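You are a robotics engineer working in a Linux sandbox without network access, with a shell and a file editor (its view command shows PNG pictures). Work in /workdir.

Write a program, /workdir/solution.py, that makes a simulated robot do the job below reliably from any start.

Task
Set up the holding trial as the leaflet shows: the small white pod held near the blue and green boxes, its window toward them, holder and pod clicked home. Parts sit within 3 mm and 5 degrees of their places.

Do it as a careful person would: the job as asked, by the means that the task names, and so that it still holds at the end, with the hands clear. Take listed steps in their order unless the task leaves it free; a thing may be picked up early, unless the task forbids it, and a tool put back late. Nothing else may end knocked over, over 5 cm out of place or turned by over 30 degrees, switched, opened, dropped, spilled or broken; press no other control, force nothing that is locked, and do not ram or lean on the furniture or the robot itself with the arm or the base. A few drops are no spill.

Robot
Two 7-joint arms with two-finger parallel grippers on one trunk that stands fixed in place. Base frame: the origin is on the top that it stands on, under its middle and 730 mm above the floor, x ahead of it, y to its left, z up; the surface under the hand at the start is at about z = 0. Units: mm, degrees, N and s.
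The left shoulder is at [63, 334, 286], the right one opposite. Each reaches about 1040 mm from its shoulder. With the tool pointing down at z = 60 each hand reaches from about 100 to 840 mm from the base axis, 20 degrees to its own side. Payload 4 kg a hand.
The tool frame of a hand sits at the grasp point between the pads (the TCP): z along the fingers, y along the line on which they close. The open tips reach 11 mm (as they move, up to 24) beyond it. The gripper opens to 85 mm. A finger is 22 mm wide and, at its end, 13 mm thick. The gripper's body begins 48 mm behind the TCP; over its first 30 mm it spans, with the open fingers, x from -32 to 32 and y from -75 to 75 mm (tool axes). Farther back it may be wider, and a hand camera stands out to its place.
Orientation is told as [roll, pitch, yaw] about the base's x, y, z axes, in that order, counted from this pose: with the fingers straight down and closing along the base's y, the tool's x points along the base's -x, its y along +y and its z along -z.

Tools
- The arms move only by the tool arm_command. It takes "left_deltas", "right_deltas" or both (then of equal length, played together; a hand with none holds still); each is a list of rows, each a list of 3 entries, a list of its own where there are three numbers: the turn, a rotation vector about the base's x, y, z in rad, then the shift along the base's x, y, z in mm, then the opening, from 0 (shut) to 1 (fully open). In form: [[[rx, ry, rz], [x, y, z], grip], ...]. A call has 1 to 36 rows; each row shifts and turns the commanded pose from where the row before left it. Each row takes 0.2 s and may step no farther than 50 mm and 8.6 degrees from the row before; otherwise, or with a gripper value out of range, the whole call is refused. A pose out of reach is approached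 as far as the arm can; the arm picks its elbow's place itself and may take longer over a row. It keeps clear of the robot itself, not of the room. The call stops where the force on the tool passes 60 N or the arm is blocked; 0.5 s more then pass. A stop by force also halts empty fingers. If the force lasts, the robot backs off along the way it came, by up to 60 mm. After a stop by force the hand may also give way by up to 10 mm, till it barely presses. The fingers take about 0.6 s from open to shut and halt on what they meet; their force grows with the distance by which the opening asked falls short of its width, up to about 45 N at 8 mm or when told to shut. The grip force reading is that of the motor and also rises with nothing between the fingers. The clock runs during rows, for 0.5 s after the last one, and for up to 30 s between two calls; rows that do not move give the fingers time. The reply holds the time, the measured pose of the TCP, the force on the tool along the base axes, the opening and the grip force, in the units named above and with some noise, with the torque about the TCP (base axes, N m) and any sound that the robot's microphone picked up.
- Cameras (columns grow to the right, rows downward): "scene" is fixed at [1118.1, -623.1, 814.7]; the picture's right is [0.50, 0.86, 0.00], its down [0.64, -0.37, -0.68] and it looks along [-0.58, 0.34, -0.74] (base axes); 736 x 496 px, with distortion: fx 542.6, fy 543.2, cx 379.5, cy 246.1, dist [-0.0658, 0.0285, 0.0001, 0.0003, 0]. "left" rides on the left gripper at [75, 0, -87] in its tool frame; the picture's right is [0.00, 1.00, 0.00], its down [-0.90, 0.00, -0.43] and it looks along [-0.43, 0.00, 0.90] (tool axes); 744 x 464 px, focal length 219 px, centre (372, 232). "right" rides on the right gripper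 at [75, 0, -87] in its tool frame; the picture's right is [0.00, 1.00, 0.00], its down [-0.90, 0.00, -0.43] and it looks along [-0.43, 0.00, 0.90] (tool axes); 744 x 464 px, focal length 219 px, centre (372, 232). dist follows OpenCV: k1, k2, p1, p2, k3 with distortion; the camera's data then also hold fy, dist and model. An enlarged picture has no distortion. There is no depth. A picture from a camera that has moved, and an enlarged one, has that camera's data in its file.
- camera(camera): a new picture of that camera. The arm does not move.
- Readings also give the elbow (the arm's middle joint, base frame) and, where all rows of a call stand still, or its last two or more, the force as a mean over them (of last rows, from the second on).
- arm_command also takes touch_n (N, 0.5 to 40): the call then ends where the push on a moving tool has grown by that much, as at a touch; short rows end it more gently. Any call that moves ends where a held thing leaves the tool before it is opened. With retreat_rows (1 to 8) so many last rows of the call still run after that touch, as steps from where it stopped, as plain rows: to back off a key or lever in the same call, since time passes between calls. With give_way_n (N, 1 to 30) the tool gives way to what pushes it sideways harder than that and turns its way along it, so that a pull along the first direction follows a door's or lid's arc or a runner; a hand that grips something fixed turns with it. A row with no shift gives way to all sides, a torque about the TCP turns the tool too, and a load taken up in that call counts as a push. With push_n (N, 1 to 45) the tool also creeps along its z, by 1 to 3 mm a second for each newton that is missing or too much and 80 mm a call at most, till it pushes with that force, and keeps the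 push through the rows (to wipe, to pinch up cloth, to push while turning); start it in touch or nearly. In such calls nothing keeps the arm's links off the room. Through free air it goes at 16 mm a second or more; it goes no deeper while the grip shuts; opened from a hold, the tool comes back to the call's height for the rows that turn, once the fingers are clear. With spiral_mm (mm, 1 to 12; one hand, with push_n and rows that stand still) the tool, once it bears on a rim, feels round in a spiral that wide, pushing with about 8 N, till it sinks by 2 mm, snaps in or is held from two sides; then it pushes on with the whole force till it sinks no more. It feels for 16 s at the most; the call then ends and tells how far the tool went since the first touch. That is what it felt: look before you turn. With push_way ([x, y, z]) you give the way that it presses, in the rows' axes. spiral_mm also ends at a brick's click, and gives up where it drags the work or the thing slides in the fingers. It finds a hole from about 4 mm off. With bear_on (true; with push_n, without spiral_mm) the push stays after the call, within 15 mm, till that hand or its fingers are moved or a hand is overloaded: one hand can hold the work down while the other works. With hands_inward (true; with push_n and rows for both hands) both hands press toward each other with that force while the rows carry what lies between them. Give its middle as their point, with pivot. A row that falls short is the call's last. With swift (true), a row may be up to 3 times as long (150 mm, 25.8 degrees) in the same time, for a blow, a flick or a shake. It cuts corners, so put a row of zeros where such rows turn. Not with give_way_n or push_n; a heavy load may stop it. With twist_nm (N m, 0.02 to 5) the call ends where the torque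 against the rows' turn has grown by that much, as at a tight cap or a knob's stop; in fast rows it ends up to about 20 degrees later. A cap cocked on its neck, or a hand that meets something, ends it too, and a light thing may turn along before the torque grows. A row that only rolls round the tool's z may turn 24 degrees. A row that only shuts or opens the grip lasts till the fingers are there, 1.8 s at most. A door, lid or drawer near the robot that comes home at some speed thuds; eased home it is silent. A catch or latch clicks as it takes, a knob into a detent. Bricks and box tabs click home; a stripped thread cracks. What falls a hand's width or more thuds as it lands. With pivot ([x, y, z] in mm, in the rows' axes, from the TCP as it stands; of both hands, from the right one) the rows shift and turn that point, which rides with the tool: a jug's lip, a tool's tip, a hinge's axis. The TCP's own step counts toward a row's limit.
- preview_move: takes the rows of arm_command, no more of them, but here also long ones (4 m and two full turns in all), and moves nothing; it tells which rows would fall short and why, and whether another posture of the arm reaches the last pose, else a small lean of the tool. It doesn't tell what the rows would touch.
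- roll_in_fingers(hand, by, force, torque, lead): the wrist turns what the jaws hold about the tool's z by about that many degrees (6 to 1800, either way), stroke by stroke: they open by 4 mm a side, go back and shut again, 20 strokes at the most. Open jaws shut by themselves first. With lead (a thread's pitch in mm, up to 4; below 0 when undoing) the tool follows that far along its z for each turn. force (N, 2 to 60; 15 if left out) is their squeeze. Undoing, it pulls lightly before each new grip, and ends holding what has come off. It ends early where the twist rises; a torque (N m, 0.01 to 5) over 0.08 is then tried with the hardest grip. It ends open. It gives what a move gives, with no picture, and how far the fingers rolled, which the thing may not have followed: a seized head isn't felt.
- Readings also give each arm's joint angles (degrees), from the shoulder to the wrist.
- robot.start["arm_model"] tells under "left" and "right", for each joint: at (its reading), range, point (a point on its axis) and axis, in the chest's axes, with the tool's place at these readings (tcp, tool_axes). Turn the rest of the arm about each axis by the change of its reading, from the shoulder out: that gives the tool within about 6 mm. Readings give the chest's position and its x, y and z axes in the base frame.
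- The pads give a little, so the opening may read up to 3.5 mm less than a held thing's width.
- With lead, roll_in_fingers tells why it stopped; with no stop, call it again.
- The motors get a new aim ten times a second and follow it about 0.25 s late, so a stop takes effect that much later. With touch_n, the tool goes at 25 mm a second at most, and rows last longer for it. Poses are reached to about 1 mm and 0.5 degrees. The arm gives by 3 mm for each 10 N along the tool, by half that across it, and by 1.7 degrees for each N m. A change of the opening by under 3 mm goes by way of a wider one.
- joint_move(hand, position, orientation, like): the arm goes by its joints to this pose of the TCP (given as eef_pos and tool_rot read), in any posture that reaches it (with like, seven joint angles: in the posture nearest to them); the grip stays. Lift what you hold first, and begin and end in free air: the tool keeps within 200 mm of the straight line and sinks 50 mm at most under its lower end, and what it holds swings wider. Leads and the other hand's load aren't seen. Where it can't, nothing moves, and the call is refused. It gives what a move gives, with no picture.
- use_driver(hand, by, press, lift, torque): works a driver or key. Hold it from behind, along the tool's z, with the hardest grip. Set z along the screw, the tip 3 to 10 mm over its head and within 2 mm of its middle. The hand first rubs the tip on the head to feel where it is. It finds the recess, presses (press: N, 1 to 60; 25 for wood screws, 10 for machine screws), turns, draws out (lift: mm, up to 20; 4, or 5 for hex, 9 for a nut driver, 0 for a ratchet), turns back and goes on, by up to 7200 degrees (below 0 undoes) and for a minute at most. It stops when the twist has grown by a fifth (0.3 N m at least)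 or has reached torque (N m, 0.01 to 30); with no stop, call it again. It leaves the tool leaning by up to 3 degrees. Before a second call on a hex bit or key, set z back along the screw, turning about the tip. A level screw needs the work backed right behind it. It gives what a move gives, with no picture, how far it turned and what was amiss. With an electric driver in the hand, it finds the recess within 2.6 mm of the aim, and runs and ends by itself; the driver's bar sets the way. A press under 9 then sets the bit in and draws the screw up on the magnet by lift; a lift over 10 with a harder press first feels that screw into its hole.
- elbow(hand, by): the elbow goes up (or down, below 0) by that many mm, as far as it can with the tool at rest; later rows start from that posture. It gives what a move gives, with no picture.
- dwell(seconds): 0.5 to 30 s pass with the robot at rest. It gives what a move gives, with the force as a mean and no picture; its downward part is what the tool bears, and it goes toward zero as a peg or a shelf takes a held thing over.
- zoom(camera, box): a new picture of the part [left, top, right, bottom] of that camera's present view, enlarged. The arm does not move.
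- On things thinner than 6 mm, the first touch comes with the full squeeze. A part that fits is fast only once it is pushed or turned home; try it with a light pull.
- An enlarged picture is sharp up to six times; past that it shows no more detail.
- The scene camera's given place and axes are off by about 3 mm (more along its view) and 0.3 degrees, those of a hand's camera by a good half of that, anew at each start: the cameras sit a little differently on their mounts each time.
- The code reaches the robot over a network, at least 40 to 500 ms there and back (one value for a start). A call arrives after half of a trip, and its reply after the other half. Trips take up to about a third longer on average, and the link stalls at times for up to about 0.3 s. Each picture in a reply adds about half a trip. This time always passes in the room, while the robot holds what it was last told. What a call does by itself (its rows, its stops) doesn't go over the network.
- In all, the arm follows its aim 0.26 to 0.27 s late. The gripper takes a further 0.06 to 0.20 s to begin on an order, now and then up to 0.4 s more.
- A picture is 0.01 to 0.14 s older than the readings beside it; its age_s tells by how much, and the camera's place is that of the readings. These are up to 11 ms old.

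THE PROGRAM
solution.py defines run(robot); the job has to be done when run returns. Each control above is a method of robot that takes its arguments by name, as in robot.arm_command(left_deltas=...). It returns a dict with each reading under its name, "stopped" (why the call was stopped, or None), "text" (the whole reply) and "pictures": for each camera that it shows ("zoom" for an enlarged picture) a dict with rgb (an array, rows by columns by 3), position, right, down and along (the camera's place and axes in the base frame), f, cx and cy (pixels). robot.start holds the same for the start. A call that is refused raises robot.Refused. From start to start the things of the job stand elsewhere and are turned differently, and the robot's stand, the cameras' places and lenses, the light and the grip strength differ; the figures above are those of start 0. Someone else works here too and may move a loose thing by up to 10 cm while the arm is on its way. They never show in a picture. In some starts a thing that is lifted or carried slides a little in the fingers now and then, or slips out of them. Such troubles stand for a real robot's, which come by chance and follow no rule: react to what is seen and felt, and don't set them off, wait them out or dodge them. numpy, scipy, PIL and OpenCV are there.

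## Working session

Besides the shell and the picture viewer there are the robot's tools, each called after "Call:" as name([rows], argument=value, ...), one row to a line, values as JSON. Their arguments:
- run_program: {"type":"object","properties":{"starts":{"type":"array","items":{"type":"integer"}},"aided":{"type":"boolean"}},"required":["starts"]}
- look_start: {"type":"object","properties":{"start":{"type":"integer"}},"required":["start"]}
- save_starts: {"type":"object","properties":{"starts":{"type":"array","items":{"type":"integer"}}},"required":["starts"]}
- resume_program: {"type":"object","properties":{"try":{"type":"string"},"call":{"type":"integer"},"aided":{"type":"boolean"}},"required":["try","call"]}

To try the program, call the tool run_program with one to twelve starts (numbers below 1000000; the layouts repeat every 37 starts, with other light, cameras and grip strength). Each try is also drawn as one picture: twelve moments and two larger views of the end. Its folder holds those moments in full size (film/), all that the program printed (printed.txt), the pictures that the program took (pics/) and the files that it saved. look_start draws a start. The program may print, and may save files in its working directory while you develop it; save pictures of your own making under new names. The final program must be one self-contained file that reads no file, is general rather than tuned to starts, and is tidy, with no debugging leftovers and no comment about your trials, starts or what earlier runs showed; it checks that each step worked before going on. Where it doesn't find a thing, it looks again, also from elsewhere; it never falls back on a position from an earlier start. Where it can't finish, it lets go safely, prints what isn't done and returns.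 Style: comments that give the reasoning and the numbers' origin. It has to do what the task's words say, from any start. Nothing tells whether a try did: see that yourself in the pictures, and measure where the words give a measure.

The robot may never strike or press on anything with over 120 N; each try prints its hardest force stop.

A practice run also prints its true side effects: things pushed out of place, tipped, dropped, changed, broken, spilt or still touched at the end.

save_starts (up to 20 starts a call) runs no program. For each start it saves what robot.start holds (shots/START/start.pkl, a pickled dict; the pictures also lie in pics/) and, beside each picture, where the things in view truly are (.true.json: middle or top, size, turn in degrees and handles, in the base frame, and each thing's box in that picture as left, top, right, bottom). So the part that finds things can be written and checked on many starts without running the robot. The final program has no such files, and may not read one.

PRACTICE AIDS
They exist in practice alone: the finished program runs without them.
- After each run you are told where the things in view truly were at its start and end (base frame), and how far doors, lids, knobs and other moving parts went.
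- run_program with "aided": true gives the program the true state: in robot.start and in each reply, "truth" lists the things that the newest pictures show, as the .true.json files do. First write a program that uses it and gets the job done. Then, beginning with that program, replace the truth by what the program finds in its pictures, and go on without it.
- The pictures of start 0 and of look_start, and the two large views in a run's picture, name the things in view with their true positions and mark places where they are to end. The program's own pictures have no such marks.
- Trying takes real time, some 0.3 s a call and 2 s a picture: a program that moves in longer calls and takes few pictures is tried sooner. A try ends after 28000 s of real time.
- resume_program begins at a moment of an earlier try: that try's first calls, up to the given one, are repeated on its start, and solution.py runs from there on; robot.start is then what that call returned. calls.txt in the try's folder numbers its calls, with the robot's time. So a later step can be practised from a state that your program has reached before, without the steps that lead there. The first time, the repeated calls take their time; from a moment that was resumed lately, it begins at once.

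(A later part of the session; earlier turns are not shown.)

View /workdir/runs/022_start19/film.png

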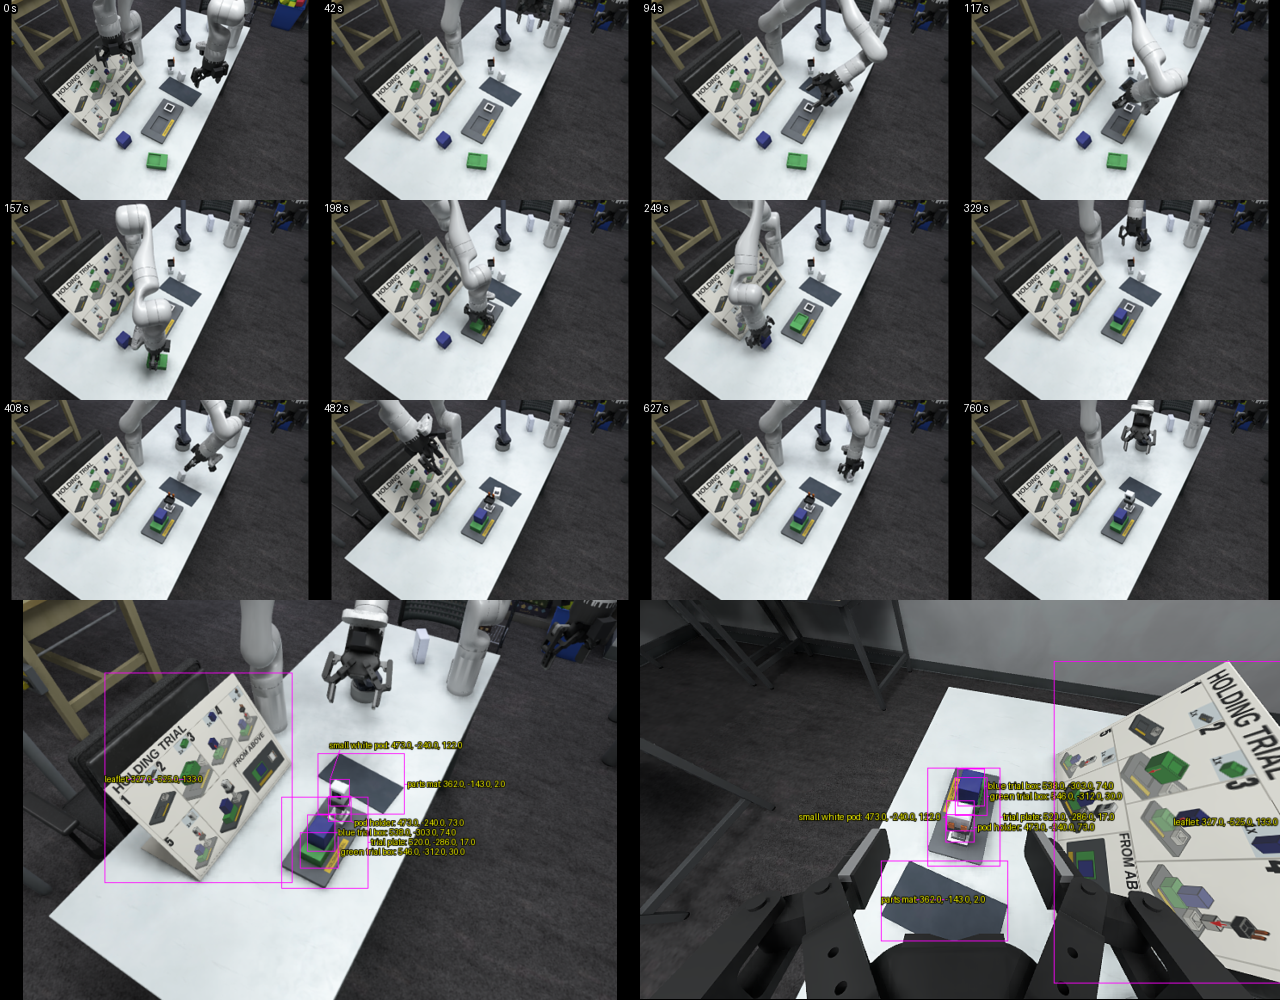

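Call:
run_program(starts=[46,50,51,59,63,69,37,40,42,67,70,68], aided=true)

```text
start 46: the program ran to its end; ended at 757 s after 351 calls; force stops 0; side effects: none; picture: runs/023_start46/film.png
truly, at the start (base frame, mm): green trial box middle [323.0, -515.0, 21.0], turned 105.0 degrees; blue trial box middle [202.0, -537.0, 31.0], turned 73.0 degrees; pod holder middle [85.0, -191.0, 57.0], turned -68.0 degrees; small white pod middle [350.0, -171.0, 30.0], turned 122.0 degrees; parts mat middle [200.0, -80.0, 2.0], turned 90.0 degrees; trial plate middle [215.0, -320.0, 17.0], turned 90.0 degrees
truly, at the end (base frame, mm): green trial box middle [215.0, -356.0, 30.0], turned 90.0 degrees; blue trial box middle [215.0, -345.0, 74.0], turned 90.0 degrees; pod holder middle [215.0, -254.0, 73.0], turned 90.0 degrees; small white pod middle [214.0, -255.0, 122.0], turned 90.0 degrees; trial plate middle [215.0, -320.0, 17.0], turned 90.0 degrees; parts mat middle [200.0, -80.0, 2.0], turned 90.0 degrees; leaflet middle [-132.0, -263.0, 133.0], turned 90.0 degrees
Setback: the blue box is not where it should be

start 50: the program ran to its end; ended at 647 s after 267 calls; force stops 0; side effects: none; picture: runs/023_start50/film.png
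truly, at the start (base frame, mm): green trial box middle [782.0, -539.0, 21.0], turned -65.0 degrees; blue trial box middle [623.0, -600.0, 31.0], turned 67.0 degrees; pod holder middle [272.0, -333.0, 17.0], turned 118.0 degrees; small white pod middle [268.0, -174.0, 34.0], turned 132.0 degrees; leaflet middle [362.0, -587.0, 133.0], turned 134.0 degrees; parts mat middle [266.0, -170.0, 2.0], turned 132.0 degrees; trial plate middle [520.0, -286.0, 17.0], turned 135.0 degrees
truly, at the end (base frame, mm): green trial box middle [545.0, -312.0, 30.0], turned 135.0 degrees; blue trial box middle [537.0, -304.0, 74.0], turned -45.0 degrees; pod holder middle [472.0, -240.0, 73.0], turned 134.0 degrees; small white pod middle [472.0, -240.0, 122.0], turned 135.0 degrees; trial plate middle [520.0, -286.0, 17.0], turned 135.0 degrees; parts mat middle [266.0, -170.0, 2.0], turned 132.0 degrees; leaflet middle [362.0, -588.0, 133.0], turned 134.0 degrees

start 51: the program ran to its end; ended at 693 s after 306 calls; force stops 0; side effects: none; picture: runs/023_start51/film.png
truly, at the start (base frame, mm): green trial box middle [686.0, -430.0, 21.0], turned 166.0 degrees; blue trial box middle [558.0, -506.0, 31.0], turned 94.0 degrees; pod holder middle [186.0, -262.0, 57.0], turned -62.0 degrees; small white pod middle [587.0, -145.0, 30.0], turned 125.0 degrees; leaflet middle [296.0, -530.0, 133.0], turned 132.0 degrees; parts mat middle [339.0, -127.0, 2.0], turned 135.0 degrees; trial plate middle [520.0, -286.0, 17.0], turned 135.0 degrees
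truly, at the end (base frame, mm): green trial box middle [545.0, -311.0, 30.0], turned 135.0 degrees; blue trial box middle [536.0, -302.0, 74.0], turned -45.0 degrees; pod holder middle [472.0, -239.0, 73.0], turned 135.0 degrees; small white pod middle [472.0, -240.0, 122.0], turned 135.0 degrees; trial plate middle [520.0, -286.0, 17.0], turned 135.0 degrees; parts mat middle [339.0, -127.0, 2.0], turned 135.0 degrees; leaflet middle [296.0, -530.0, 133.0], turned 132.0 degrees
Setback: the green box is not where it should be

start 59: the program ran to its end; ended at 1482 s after 669 calls; force stops 0; side effects: none; picture: runs/023_start59/film.png
truly, at the start (base frame, mm): green trial box middle [724.0, -332.0, 21.0], turned 27.0 degrees; blue trial box middle [644.0, -451.0, 31.0], turned 116.0 degrees; pod holder middle [195.0, -242.0, 57.0], turned 7.0 degrees; small white pod middle [358.0, -148.0, 34.0], turned 22.0 degrees; leaflet middle [298.0, -538.0, 133.0], turned 133.0 degrees; parts mat middle [398.0, -117.0, 2.0], turned 133.0 degrees; trial plate middle [520.0, -286.0, 17.0], turned 135.0 degrees
truly, at the end (base frame, mm): green trial box middle [545.0, -312.0, 30.0], turned 135.0 degrees; blue trial box middle [536.0, -304.0, 74.0], turned 135.0 degrees; pod holder middle [473.0, -239.0, 73.0], turned 135.0 degrees; small white pod middle [473.0, -239.0, 122.0], turned 136.0 degrees; trial plate middle [520.0, -286.0, 17.0], turned 135.0 degrees; parts mat middle [398.0, -117.0, 2.0], turned 133.0 degrees; leaflet middle [298.0, -538.0, 133.0], turned 133.0 degrees
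Setback: stopped in row 12 (right hand): the held thing left the tool; the commanded pose is now the measured one
Setback: the holder is not squarely between the fingers
Setback: stopped in row 12 (right hand): the held thing left the tool; the commanded pose is now the measured one
Setback: the holder is not squarely between the fingers
Setback: the holder is not squarely between the fingers
Setback: stopped in row 8 (right hand): the held thing left the tool; the commanded pose is now the measured one
Setback: the holder is not where it should be

start 63: the program ran to its end; ended at 555 s after 229 calls; force stops 0; side effects: none; picture: runs/023_start63/film.png
truly, at the start (base frame, mm): green trial box middle [705.0, -369.0, 21.0], turned 51.0 degrees; blue trial box middle [559.0, -498.0, 31.0], turned -54.0 degrees; pod holder middle [182.0, -181.0, 57.0], turned 171.0 degrees; small white pod middle [281.0, -17.0, 34.0], turned -90.0 degrees; leaflet middle [324.0, -517.0, 133.0], turned 136.0 degrees; parts mat middle [275.0, -21.0, 2.0], turned 155.0 degrees; trial plate middle [449.0, -216.0, 17.0], turned 135.0 degrees
truly, at the end (base frame, mm): green trial box middle [475.0, -241.0, 30.0], turned 135.0 degrees; blue trial box middle [466.0, -233.0, 74.0], turned -45.0 degrees; pod holder middle [402.0, -169.0, 73.0], turned 135.0 degrees; small white pod middle [402.0, -170.0, 122.0], turned 135.0 degrees; trial plate middle [449.0, -216.0, 17.0], turned 135.0 degrees; parts mat middle [275.0, -21.0, 2.0], turned 155.0 degrees; leaflet middle [324.0, -517.0, 133.0], turned 136.0 degrees

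start 69: the program ran to its end; ended at 486 s after 233 calls; force stops 0; side effects: none; picture: runs/023_start69/film.png
truly, at the start (base frame, mm): green trial box middle [677.0, -512.0, 21.0], turned -52.0 degrees; blue trial box middle [440.0, -437.0, 31.0], turned -42.0 degrees; pod holder middle [192.0, -240.0, 61.0], turned 170.0 degrees; small white pod middle [284.0, 14.0, 30.0], turned -107.0 degrees; leaflet middle [326.0, -545.0, 133.0], turned 136.0 degrees; trial plate middle [520.0, -286.0, 17.0], turned 135.0 degrees; parts mat middle [283.0, -181.0, 2.0], turned 132.0 degrees
truly, at the end (base frame, mm): green trial box middle [545.0, -311.0, 30.0], turned 135.0 degrees; blue trial box middle [536.0, -303.0, 74.0], turned 135.0 degrees; pod holder middle [473.0, -240.0, 73.0], turned 135.0 degrees; small white pod middle [474.0, -240.0, 122.0], turned 136.0 degrees; trial plate middle [520.0, -286.0, 17.0], turned 135.0 degrees; parts mat middle [283.0, -181.0, 2.0], turned 132.0 degrees; leaflet middle [326.0, -545.0, 133.0], turned 136.0 degrees

start 37: the program ran to its end; ended at 579 s after 260 calls; force stops 0; side effects: none; picture: runs/023_start37/film.png
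truly, at the start (base frame, mm): green trial box middle [679.0, -628.0, 21.0], turned -26.0 degrees; blue trial box middle [534.0, -555.0, 31.0], turned -162.0 degrees; pod holder middle [298.0, -176.0, 17.0], turned 91.0 degrees; small white pod middle [516.0, -119.0, 14.0], turned -149.0 degrees; leaflet middle [345.0, -588.0, 133.0], turned 136.0 degrees; parts mat middle [400.0, -221.0, 2.0], turned 136.0 degrees; trial plate middle [590.0, -357.0, 17.0], turned 135.0 degrees
truly, at the end (base frame, mm): green trial box middle [615.0, -383.0, 30.0], turned 135.0 degrees; blue trial box middle [607.0, -374.0, 74.0], turned 135.0 degrees; pod holder middle [544.0, -310.0, 73.0], turned 135.0 degrees; small white pod middle [545.0, -311.0, 122.0], turned 135.0 degrees; trial plate middle [590.0, -357.0, 17.0], turned 135.0 degrees; parts mat middle [400.0, -221.0, 2.0], turned 136.0 degrees; leaflet middle [345.0, -588.0, 133.0], turned 136.0 degrees

start 40: the program ran to its end; ended at 556 s after 257 calls; force stops 0; side effects: none; picture: runs/023_start40/film.png
truly, at the start (base frame, mm): green trial box middle [716.0, -490.0, 21.0], turned 24.0 degrees; blue trial box middle [633.0, -598.0, 31.0], turned -29.0 degrees; pod holder middle [392.0, -352.0, 57.0], turned 128.0 degrees; small white pod middle [465.0, -226.0, 14.0], turned -114.0 degrees; leaflet middle [338.0, -558.0, 133.0], turned 138.0 degrees; parts mat middle [381.0, -189.0, 2.0], turned 138.0 degrees; trial plate middle [590.0, -357.0, 17.0], turned 135.0 degrees
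truly, at the end (base frame, mm): green trial box middle [615.0, -382.0, 30.0], turned 135.0 degrees; blue trial box middle [606.0, -374.0, 74.0], turned -45.0 degrees; pod holder middle [544.0, -310.0, 73.0], turned 135.0 degrees; small white pod middle [545.0, -311.0, 122.0], turned 135.0 degrees; trial plate middle [590.0, -357.0, 17.0], turned 135.0 degrees; leaflet middle [338.0, -558.0, 133.0], turned 138.0 degrees; parts mat middle [381.0, -189.0, 2.0], turned 138.0 degrees

start 42: the program ran to its end; ended at 1373 s after 588 calls; force stops 0; side effects: none; picture: runs/023_start42/film.png
truly, at the start (base frame, mm): green trial box middle [769.0, -531.0, 21.0], turned -43.0 degrees; blue trial box middle [607.0, -647.0, 31.0], turned 93.0 degrees; pod holder middle [315.0, -197.0, 61.0], turned 43.0 degrees; small white pod middle [337.0, -96.0, 14.0], turned -59.0 degrees; leaflet middle [291.0, -516.0, 133.0], turned 137.0 degrees; trial plate middle [590.0, -357.0, 17.0], turned 135.0 degrees; parts mat middle [354.0, -210.0, 2.0], turned 125.0 degrees
truly, at the end (base frame, mm): green trial box middle [616.0, -383.0, 30.0], turned 135.0 degrees; blue trial box middle [607.0, -375.0, 74.0], turned 135.0 degrees; pod holder middle [544.0, -310.0, 73.0], turned 136.0 degrees; small white pod middle [544.0, -310.0, 122.0], turned 135.0 degrees; trial plate middle [590.0, -357.0, 17.0], turned 135.0 degrees; parts mat middle [354.0, -210.0, 2.0], turned 125.0 degrees; leaflet middle [291.0, -516.0, 133.0], turned 137.0 degrees
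Setback: the green box is not where it should be
Setback: stopped in row 3 (right hand): the held thing left the tool; the commanded pose is now the measured one
Setback: stopped in row 19 (right hand): the held thing left the tool; the commanded pose is now the measured one
Setback: stopped in row 9 (right hand): the held thing left the tool; the commanded pose is now the measured one

start 67: the program ran to its end; ended at 704 s after 337 calls; force stops 0; side effects: none; picture: runs/023_start67/film.png
truly, at the start (base frame, mm): green trial box middle [784.0, -488.0, 21.0], turned -167.0 degrees; blue trial box middle [652.0, -545.0, 31.0], turned 97.0 degrees; pod holder middle [461.0, -399.0, 57.0], turned 70.0 degrees; small white pod middle [472.0, -278.0, 23.0], turned -45.0 degrees; leaflet middle [363.0, -542.0, 133.0], turned 136.0 degrees; parts mat middle [413.0, -209.0, 2.0], turned 127.0 degrees; trial plate middle [590.0, -357.0, 17.0], turned 135.0 degrees
truly, at the end (base frame, mm): green trial box middle [616.0, -383.0, 30.0], turned 135.0 degrees; blue trial box middle [607.0, -375.0, 74.0], turned -45.0 degrees; pod holder middle [544.0, -310.0, 73.0], turned 135.0 degrees; small white pod middle [544.0, -311.0, 122.0], turned 135.0 degrees; trial plate middle [590.0, -357.0, 17.0], turned 135.0 degrees; parts mat middle [413.0, -209.0, 2.0], turned 127.0 degrees; leaflet middle [363.0, -542.0, 133.0], turned 136.0 degrees

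start 70: the program ran to its end; ended at 508 s after 234 calls; force stops 0; side effects: none; picture: runs/023_start70/film.png
truly, at the start (base frame, mm): green trial box middle [710.0, -387.0, 21.0], turned 116.0 degrees; blue trial box middle [792.0, -542.0, 31.0], turned -31.0 degrees; pod holder middle [383.0, -217.0, 27.0], turned -37.0 degrees; small white pod middle [411.0, -106.0, 33.0], turned 50.0 degrees; leaflet middle [357.0, -539.0, 133.0], turned 134.0 degrees; trial plate middle [520.0, -286.0, 17.0], turned 135.0 degrees; parts mat middle [342.0, -83.0, 2.0], turned 137.0 degrees
truly, at the end (base frame, mm): green trial box middle [545.0, -312.0, 30.0], turned 135.0 degrees; blue trial box middle [536.0, -303.0, 74.0], turned -45.0 degrees; pod holder middle [473.0, -239.0, 73.0], turned 135.0 degrees; small white pod middle [474.0, -240.0, 122.0], turned 135.0 degrees; trial plate middle [520.0, -286.0, 17.0], turned 135.0 degrees; parts mat middle [342.0, -83.0, 2.0], turned 137.0 degrees; leaflet middle [357.0, -539.0, 133.0], turned 134.0 degrees

start 68: the program ran to its end; ended at 1256 s after 529 calls; force stops 0; side effects: none; picture: runs/023_start68/film.png
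truly, at the start (base frame, mm): green trial box middle [794.0, -452.0, 21.0], turned 66.0 degrees; blue trial box middle [703.0, -614.0, 31.0], turned 44.0 degrees; pod holder middle [421.0, -281.0, 21.0], turned -131.0 degrees; small white pod middle [484.0, -126.0, 34.0], turned -19.0 degrees; leaflet middle [339.0, -521.0, 133.0], turned 134.0 degrees; parts mat middle [386.0, -152.0, 2.0], turned 133.0 degrees; trial plate middle [590.0, -357.0, 17.0], turned 135.0 degrees
truly, at the end (base frame, mm): green trial box middle [616.0, -382.0, 30.0], turned 135.0 degrees; blue trial box middle [607.0, -374.0, 74.0], turned -44.0 degrees; pod holder middle [543.0, -310.0, 73.0], turned 136.0 degrees; small white pod middle [543.0, -310.0, 123.0], turned 135.0 degrees; parts mat middle [386.0, -152.0, 2.0], turned 133.0 degrees; trial plate middle [590.0, -357.0, 17.0], turned 135.0 degrees; leaflet middle [339.0, -521.0, 133.0], turned 134.0 degrees
Setback: stopped in row 18 (right hand): the held thing left the tool; the commanded pose is now the measured one
Setback: stopped in row 3 (right hand): the held thing left the tool; the commanded pose is now the measured one
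Setback: the holder is not squarely between the fingers
```

```bash
cd /workdir; grep -vE "press aim|posture fix|search" runs/023_start59/log.txt | cut -c1-230
```

```text
   3.5 c1 overview (0,)
 118.4 c36 calibrated [ 74.17  -0.45 -87.06] (519.5,-286.6,17.0) y135.1 t0.0 T(520, -286, 17) y135 t0
 118.4 c36 STEP green box
 138.5 c47   transfer w56 tilt 1->0 tip [ 0.  0. 17.] to (545.0,-312.1,30.0) y135.1 t0.0 q [[0, 63, 0, 51, 0, 65, 27], [2, 42, 0, 98, 0, 40, 133]] 5s
 159.8 c54   confirm green v10 m0.83 iv0.60 moved [0.4 0.6] (724.0,-332.1,21.1) y27.5 t0.5 T(724, -332, 21) y27 t0
 169.7 c60   hold v11 m0.79 change [-0.2 -0.1 -0. ] [ 0.1 -0.2 -0. ] (724.2,-331.3,50.7) y27.3 t0.5 T(724, -331, 50) y27 t0 5s
 169.7 c61     arm_command {} heard None stopped in row 12 : the held thing left the tool; the comm [654.0, -323.3, 82.9] w 0.3 
 175.1 c61 !! SETBACK in carry : stopped in row 12 (right hand): the held thing left the tool; the commanded pose is now the measured one
 181.3 c64 overview (0,)
 222.9 c88 STEP green box
 268.5 c101   transfer w56 tilt 0->0 tip [ 0.  0. 17.] to (545.0,-312.1,30.0) y135.1 t0.0 q [[0, 60, 0, 59, 0, 61, -137], [2, 42, 0, 98, 0, 40, -47]] 1s
 291.4 c109   confirm green v18 m0.83 iv0.61 moved [0.4 0.2] (697.2,-328.6,21.4) y43.4 t0.1 T(697, -328, 21) y43 t0
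 301.2 c115   hold v19 m0.79 change [-0.1 -0.1 -0.1] [-0.  -0.2 -0. ] (698.0,-327.7,51.2) y43.4 t0.2 T(698, -328, 51) y43 t0 7s
 310.8 c119   hold v20 m0.79 change [ 0.2 -0.1 -0. ] [-0.   0.   0.2] (545.0,-312.3,56.1) y134.8 t0.2 T(545, -312, 56) y135 t0 5s
 313.7 c121   confirm plate v21 m0.82 iv0.37 moved [0.3 0.1] (519.8,-286.6,17.1) y135.0 t0.1 T(520, -286, 17) y135 t0
 315.5 c123     arm_command {'touch_n': 5} heard None stopped in row 20 : the force on the tool changed by as mu [545.0, -312.4, 47.5] w 56.1 
 321.7 c125   hold v22 m0.77 change [ 0. -0. -0.] [ 0.1 -0.2  0. ] (545.0,-312.1,30.2) y134.8 t0.2 T(545, -312, 30) y135 t0 6s
 321.7 c125   push_home True snapped False err place [0.3 0.4] F [-0.6, -0.3, 0.9]
 329.5 c129   confirm green v23 m0.79 iv0.56 moved [0.3 0.2] (545.3,-312.1,30.1) y135.3 t0.1 T(545, -312, 30) y135 t0
 329.5 c129 STEP blue box
 349.5 c141   transfer w50 tilt 0->0 tip [ 0.  0. 31.] to (536.7,-303.7,74.1) y135.3 t0.1 q [[-12, 53, 0, 71, 0, 56, -142], [3, 37, 0, 97, 0, 46, -138]] 4s
 370.5 c148   confirm blue  v26 m0.84 iv0.42 moved [0.3 0.7] (643.9,-451.3,31.2) y116.3 t0.6 T(644, -451, 31) y116 t0
 380.4 c154   hold v27 m0.85 change [ 0.1 -0.1  0.4] [-0.1 -0.2 -0. ] (644.2,-451.1,61.1) y116.2 t0.7 T(644, -451, 61) y116 t0 9s
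 387.7 c157   hold v28 m0.84 change [0.1 0.  0.1] [-0.   0.1 -0. ] (536.9,-304.4,98.5) y135.2 t0.3 T(537, -304, 99) y135 t1 7s
 390.6 c159   confirm green v29 m0.67 iv0.20 moved [0.1 0.2] (545.4,-312.0,30.2) y135.5 t0.1 T(545, -312, 30) y135 t0
 392.4 c161     arm_command {'touch_n': 5} heard None stopped in row 21 : the force on the tool changed by as mu [535.9, -304.4, 96.1] w 49.9 
 398.5 c163   hold v30 m0.80 change [ 0.1 -0.  -0. ] [-0.   0.1 -0. ] (536.4,-304.2,73.9) y135.2 t0.1 T(536, -304, 74) y135 t1 5s
 398.5 c163   push_home True snapped False err place [0.6 0.2] F [0.4, -0.4, 0.0]
 406.2 c167   confirm blue  v31 m0.82 iv0.35 moved [0.7 0.4] (536.3,-304.3,74.3) y135.2 t0.4 T(536, -304, 74) y135 t0
 406.2 c167 STEP holder
 429.4 c179   transfer w45 tilt 20->20 tip [-4.  0. 70.] to (472.4,-239.7,72.4) y135.1 t0.0 q [[23, 22, 0, 138, -8, 40, -9], [26, 28, 0, 118, 37, 33, 78]] 1s
 447.0 c186   confirm holde v34 m0.80 iv0.57 moved [0.2 0.2] (194.6,-242.0,56.8) y7.0 t0.2 T(195, -242, 57) y7 t0
 456.1 c190 !! SETBACK in check_grip : the holder is not squarely between the fingers
 457.1 c192     arm_command {} heard None stopped in row 12 : the held thing left the tool; the comm [233.1, -82.7, 116.4] w 0.3 
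 461.9 c192 !! SETBACK in carry : stopped in row 12 (right hand): the held thing left the tool; the commanded pose is now the measured one
 467.9 c195 overview (0,)
 512.4 c220 STEP blue box
 546.1 c232 STEP holder
 568.0 c244   transfer: none 1 0s
 568.0 c244   transfer w35 tilt 24->60 tip [ 0.  3. 79.] to (354.0,15.9,56.5) y60.0 t0.0 q [[63, 39, 0, 116, 7, 48, 7], [20, 62, 0, 77, -42, 89, 150]] 0s
 588.0 c251   confirm holde v43 m0.70 iv0.58 moved [0.2 0.2] (199.8,-126.5,20.9) y-13.7 t83.8 T(200, -127, 21) y-14 t84
 597.2 c255 !! SETBACK in check_grip : the holder is not squarely between the fingers
 603.5 c258 overview (0,)
 648.4 c283 STEP blue box
 681.7 c295 STEP holder
 703.6 c307   transfer: none 1 0s
 703.6 c307   transfer w35 tilt 24->60 tip [ 0.  3. 79.] to (354.0,15.9,56.5) y60.0 t0.0 q [[66, 39, 0, 117, 8, 47, 9], [20, 62, 0, 77, -42, 89, 150]] 0s
 722.5 c314   confirm holde v52 m0.67 iv0.58 moved [0.2 0.3] (198.0,-124.0,21.0) y-7.9 t83.7 T(198, -124, 21) y-8 t84
 731.9 c318 !! SETBACK in check_grip : the holder is not squarely between the fingers
 731.9 c319     arm_command {} heard None stopped in row 1 : the held thing left the tool; the comma [202.2, -92.1, 71.8] w 0.0 
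 737.9 c321 overview (0,)
 781.9 c345 STEP blue box
 814.8 c357 STEP holder
 836.7 c369   transfer: none 1 0s
 836.7 c369   transfer w35 tilt 24->60 tip [ 0.  3. 79.] to (354.0,15.9,56.5) y60.0 t0.0 q [[73, 38, 0, 121, 14, 44, 13], [20, 62, 0, 77, -42, 89, 150]] 0s
 856.1 c376   confirm holde v61 m0.69 iv0.58 moved [0.2 0.2] (190.6,-127.0,20.9) y8.3 t83.8 T(191, -127, 21) y8 t84
 865.9 c382   hold v62 m0.69 change [-0.2 -0.2  0.1] [-0.3  0.2 -0.5] (189.8,-126.9,51.2) y8.6 t83.4 T(190, -127, 51) y9 t83 3s
 876.7 c386   hold v63 m0.69 change [0.6 0.1 1.5] [-0.1  2.7 -0.1] (351.2,16.3,74.1) y60.1 t2.5 T(351, 17, 74) y60 t2 3s
 879.3 c388     arm_command {'touch_n': 3} heard None stopped in row 10 : the force on the tool changed by as mu [367.5, 7.9, 91.4] w 36.0 
 887.3 c390 STEP holder
 913.3 c402   transfer w45 tilt 0->0 tip [ 0.  0. 71.] to (472.4,-239.7,72.4) y135.1 t0.0 q [[50, 35, 0, 102, 0, 43, 10], [12, 30, 0, 108, 0, 42, 123]] 0s
 925.7 c408   confirm holde v66 m0.82 iv0.51 moved [0.5 0.5] (353.5,16.4,56.6) y59.6 t0.6 T(354, 17, 57) y60 t0
 935.9 c414   hold v67 m0.76 change [ 0.4 -0.1 -0.3] [0.  0.3 0.1] (353.7,16.8,87.6) y59.6 t0.5 T(354, 17, 87) y60 t0 3s
 935.9 c415     arm_command {} heard None stopped in row 8 : the held thing left the tool; the comma [367.3, -12.3, 163.7] w 0.0 
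 940.1 c415 !! SETBACK in carry : stopped in row 8 (right hand): the held thing left the tool; the commanded pose is now the measured one
 946.7 c418 overview (0,)
 991.7 c443 STEP blue box
1030.1 c454 STEP holder
1052.8 c466   transfer: none 1 0s
1052.8 c466   transfer w45 tilt 2->0 tip [-2.  0. 80.] to (354.0,15.9,17.9) y150.0 t90.0 q [[48, 34, 0, 123, 3, 26, 9], [47, 41, 0, 103, 0, 35, 103]] 1s
1076.4 c473 !! SETBACK in confirm : the holder is not where it should be
1076.4 c473 overview (0,)
1122.1 c498 STEP blue box
1159.3 c510 STEP holder
1182.3 c522   transfer: none 1 0s
1182.3 c522   transfer w45 tilt 2->0 tip [-4.  0. 80.] to (242.0,87.9,17.9) y180.0 t90.0 q [[61, 34, 0, 121, 0, 26, -2], [64, 42, 0, 102, 0, 36, 116]] 1s
1200.6 c528   confirm holde v85 m0.79 iv0.43 moved [0.2 0.4] (242.0,3.8,18.0) y55.4 t87.9 T(241, 4, 17) y59 t88
1210.4 c534   hold v86 m0.76 change [-0.4 -0.1  1.2] [ 0.  -1.1 -0.1] (240.1,2.5,46.1) y58.3 t86.9 T(240, 3, 47) y60 t88 3s
1220.6 c538   hold v87 m0.73 change [-1.1 -0.   0.7] [ 0.   0.3 -0.1] (241.4,87.1,37.5) y-31.6 t90.2 T(240, 87, 39) y-15 t91 3s
1223.3 c540     arm_command {'touch_n': 3} heard None stopped in row 11 : the force on the tool changed by as mu [261.9, 88.3, 37.2] w 45.2 
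1231.4 c542 STEP holder
1255.8 c556   transfer w45 tilt 38->50 tip [ 4.  0. 70.] to (472.4,-239.7,72.4) y135.1 t0.0 q [[47, 58, 0, 78, -27, 74, 148], [50, 41, 0, 124, 74, 53, 19]] 1s
1276.2 c563   confirm holde v90 m0.72 iv0.46 moved [0.3 0.5] (239.5,88.1,17.5) y179.7 t87.5 T(239, 88, 17) y-180 t88
1286.1 c569   hold v91 m0.81 change [-0.  -0.2  0.1] [ 0.  -0.  -0.1] (239.7,87.4,47.9) y-177.5 t87.3 T(239, 88, 48) y-175 t88 3s
1298.6 c573   hold v92 m0.82 change [-1.3 -0.1  1.5] [ 0.  -2.6 -0.1] (473.7,-241.1,107.0) y135.2 t2.5 T(473, -240, 107) y135 t3 3s
1301.4 c575   confirm plate v93 m0.88 iv0.63 moved [0.5 0.1] (520.0,-286.5,17.1) y135.1 t0.1 T(520, -286, 17) y135 t0
1303.4 c577     arm_command {'touch_n': 5} heard None stopped in row 19 : the force on the tool changed by as mu [458.2, -225.6, 112.4] w 44.8 
1309.0 c579   hold v94 m0.78 change [-0. -0.  0.] [ 0.1 -0.   0. ] (472.7,-240.2,82.6) y135.1 t0.0 T(472, -240, 83) y135 t0 3s
1319.7 c588     arm_command {} heard snap None [458.0, -224.8, 103.2] w 44.8 
1321.8 c589   push_home True snapped True err place [1.1 0.6] F [-0.6, -3.4, -2.6]
1328.1 c593   confirm holde v95 m0.75 iv0.40 moved [0.7 0.6] (472.8,-239.4,72.9) y135.7 t0.0 T(472, -239, 73) y135 t1
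1328.1 c593 STEP pod
1366.3 c612   transfer w38 tilt 0->0 tip [-10.  -0.  28.] to (473.1,-239.7,122.1) y135.7 t0.0 q [[31, 30, 0, 126, 0, 24, -9], [11, 27, 0, 104, 0, 49, 125]] 1s
1388.9 c619   confirm pod v99 m0.63 iv0.41 moved [0.1 0.6] (358.2,-147.6,34.3) y21.9 t0.4 T(358, -148, 34) y22 t0
1398.8 c625   hold v100 m0.66 change [-0.1 -0.1  0.3] [-0.   0.2 -0. ] (358.6,-148.2,62.8) y21.9 t0.2 T(359, -148, 63) y22 t0 4s
1411.6 c629   hold v101 m0.69 change [-0.1 -0.   0.3] [-0.   0.4  0.1] (474.9,-239.4,176.4) y135.4 t0.3 T(475, -239, 177) y135 t0 3s
1414.2 c631   confirm holde v102 m0.53 iv0.19 moved [0.6 0.8] (472.5,-238.9,73.0) y135.1 t0.6 T(472, -239, 73) y135 t1
1416.0 c633     arm_command {'touch_n': 5} heard None stopped in row 31 : the force on the tool changed by as mu [480.5, -245.3, 157.3] w 38.0 
1423.0 c634     arm_command {'push_n': 8, 'spiral_mm': 3} heard snap stopped in row 3 : it sank and bears again, or is held fro [481.3, -246.1, 144.4] w 38.0 [0.6, -0.5, -1.2]
1426.8 c636   hold v103 m0.54 change [-0.   0.  -0.1] [-0.  -0.   0.1] (474.4,-239.8,122.1) y135.4 t0.8 T(474, -239, 123) y135 t1 3s
1433.8 c641   push_home True snapped True err place [0.7 0.5] F [-0.4, -0.1, -0.1]
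1440.1 c645   confirm pod v104 m0.61 iv0.38 moved [0.3 0.2] (473.1,-239.4,122.0) y135.6 t0.2 T(473, -239, 122) y136 t0
1440.1 c645 STEP blue box
1458.8 c657 STEP pod
1481.4 c669 END {'green': ((545, -312, 30), 135.0, 0), 'blue ': ((536, -304, 74), 135.0, 0), 'holde': ((473, -239, 73), 135.0, 0), 'pod': ((473, -239, 122), 136.0, 0), 'leafl': ((298, -538, 133), 133.0, 0), 'plate': ((520, -286, 1
```

View /workdir/runs/023_start59/film.png

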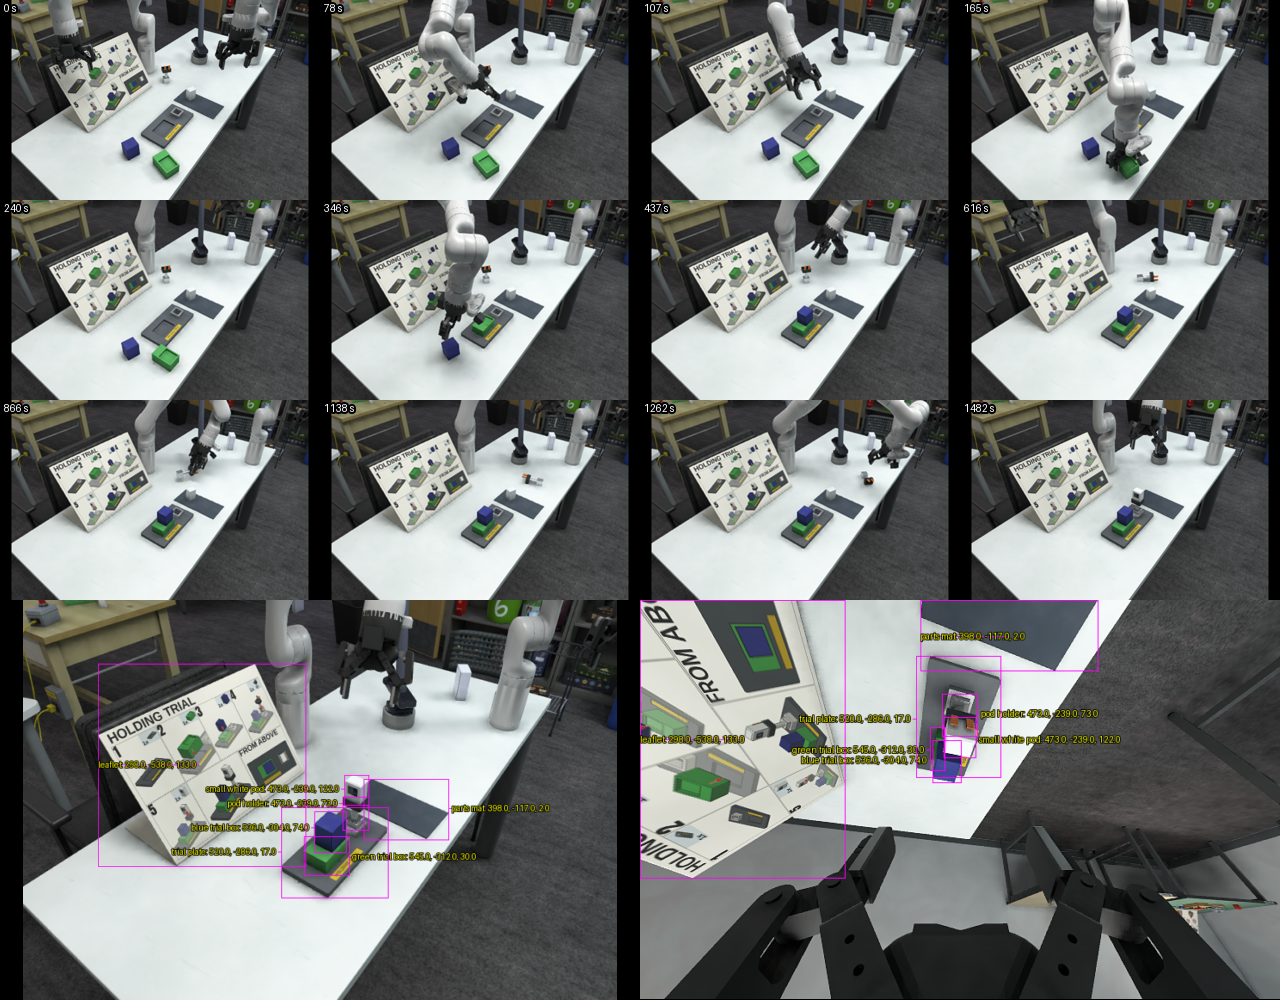

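```bash
cd /workdir && sed -n '186,196p;251,259p;314,322p' runs/023_start59/calls.txt | cut -c1-260; ls runs/023_start59
```

```text
186 447.2 s zoom
187 448.7 s arm_command
188 452.4 s arm_command
189 454.3 s arm_command
190 456.1 s arm_command
191 457.1 s arm_command
192 461.9 s arm_command
193 462.8 s arm_command
194 464.1 s arm_command
195 467.9 s arm_command
196 469.2 s arm_command
251 588.1 s zoom
252 589.7 s arm_command
253 593.4 s arm_command
254 595.3 s arm_command
255 597.2 s arm_command
256 598.2 s arm_command
257 599.7 s arm_command
258 603.5 s arm_command
259 604.9 s arm_command
314 722.7 s zoom
315 724.2 s arm_command
316 727.9 s arm_command
317 729.8 s arm_command
318 731.9 s arm_command
319 732.8 s arm_command
320 734.1 s arm_command
321 737.9 s arm_command
322 739.2 s arm_command
calls.txt
film
film.png
log.txt
pics
printed.txt
solution.py
views.pkl
```

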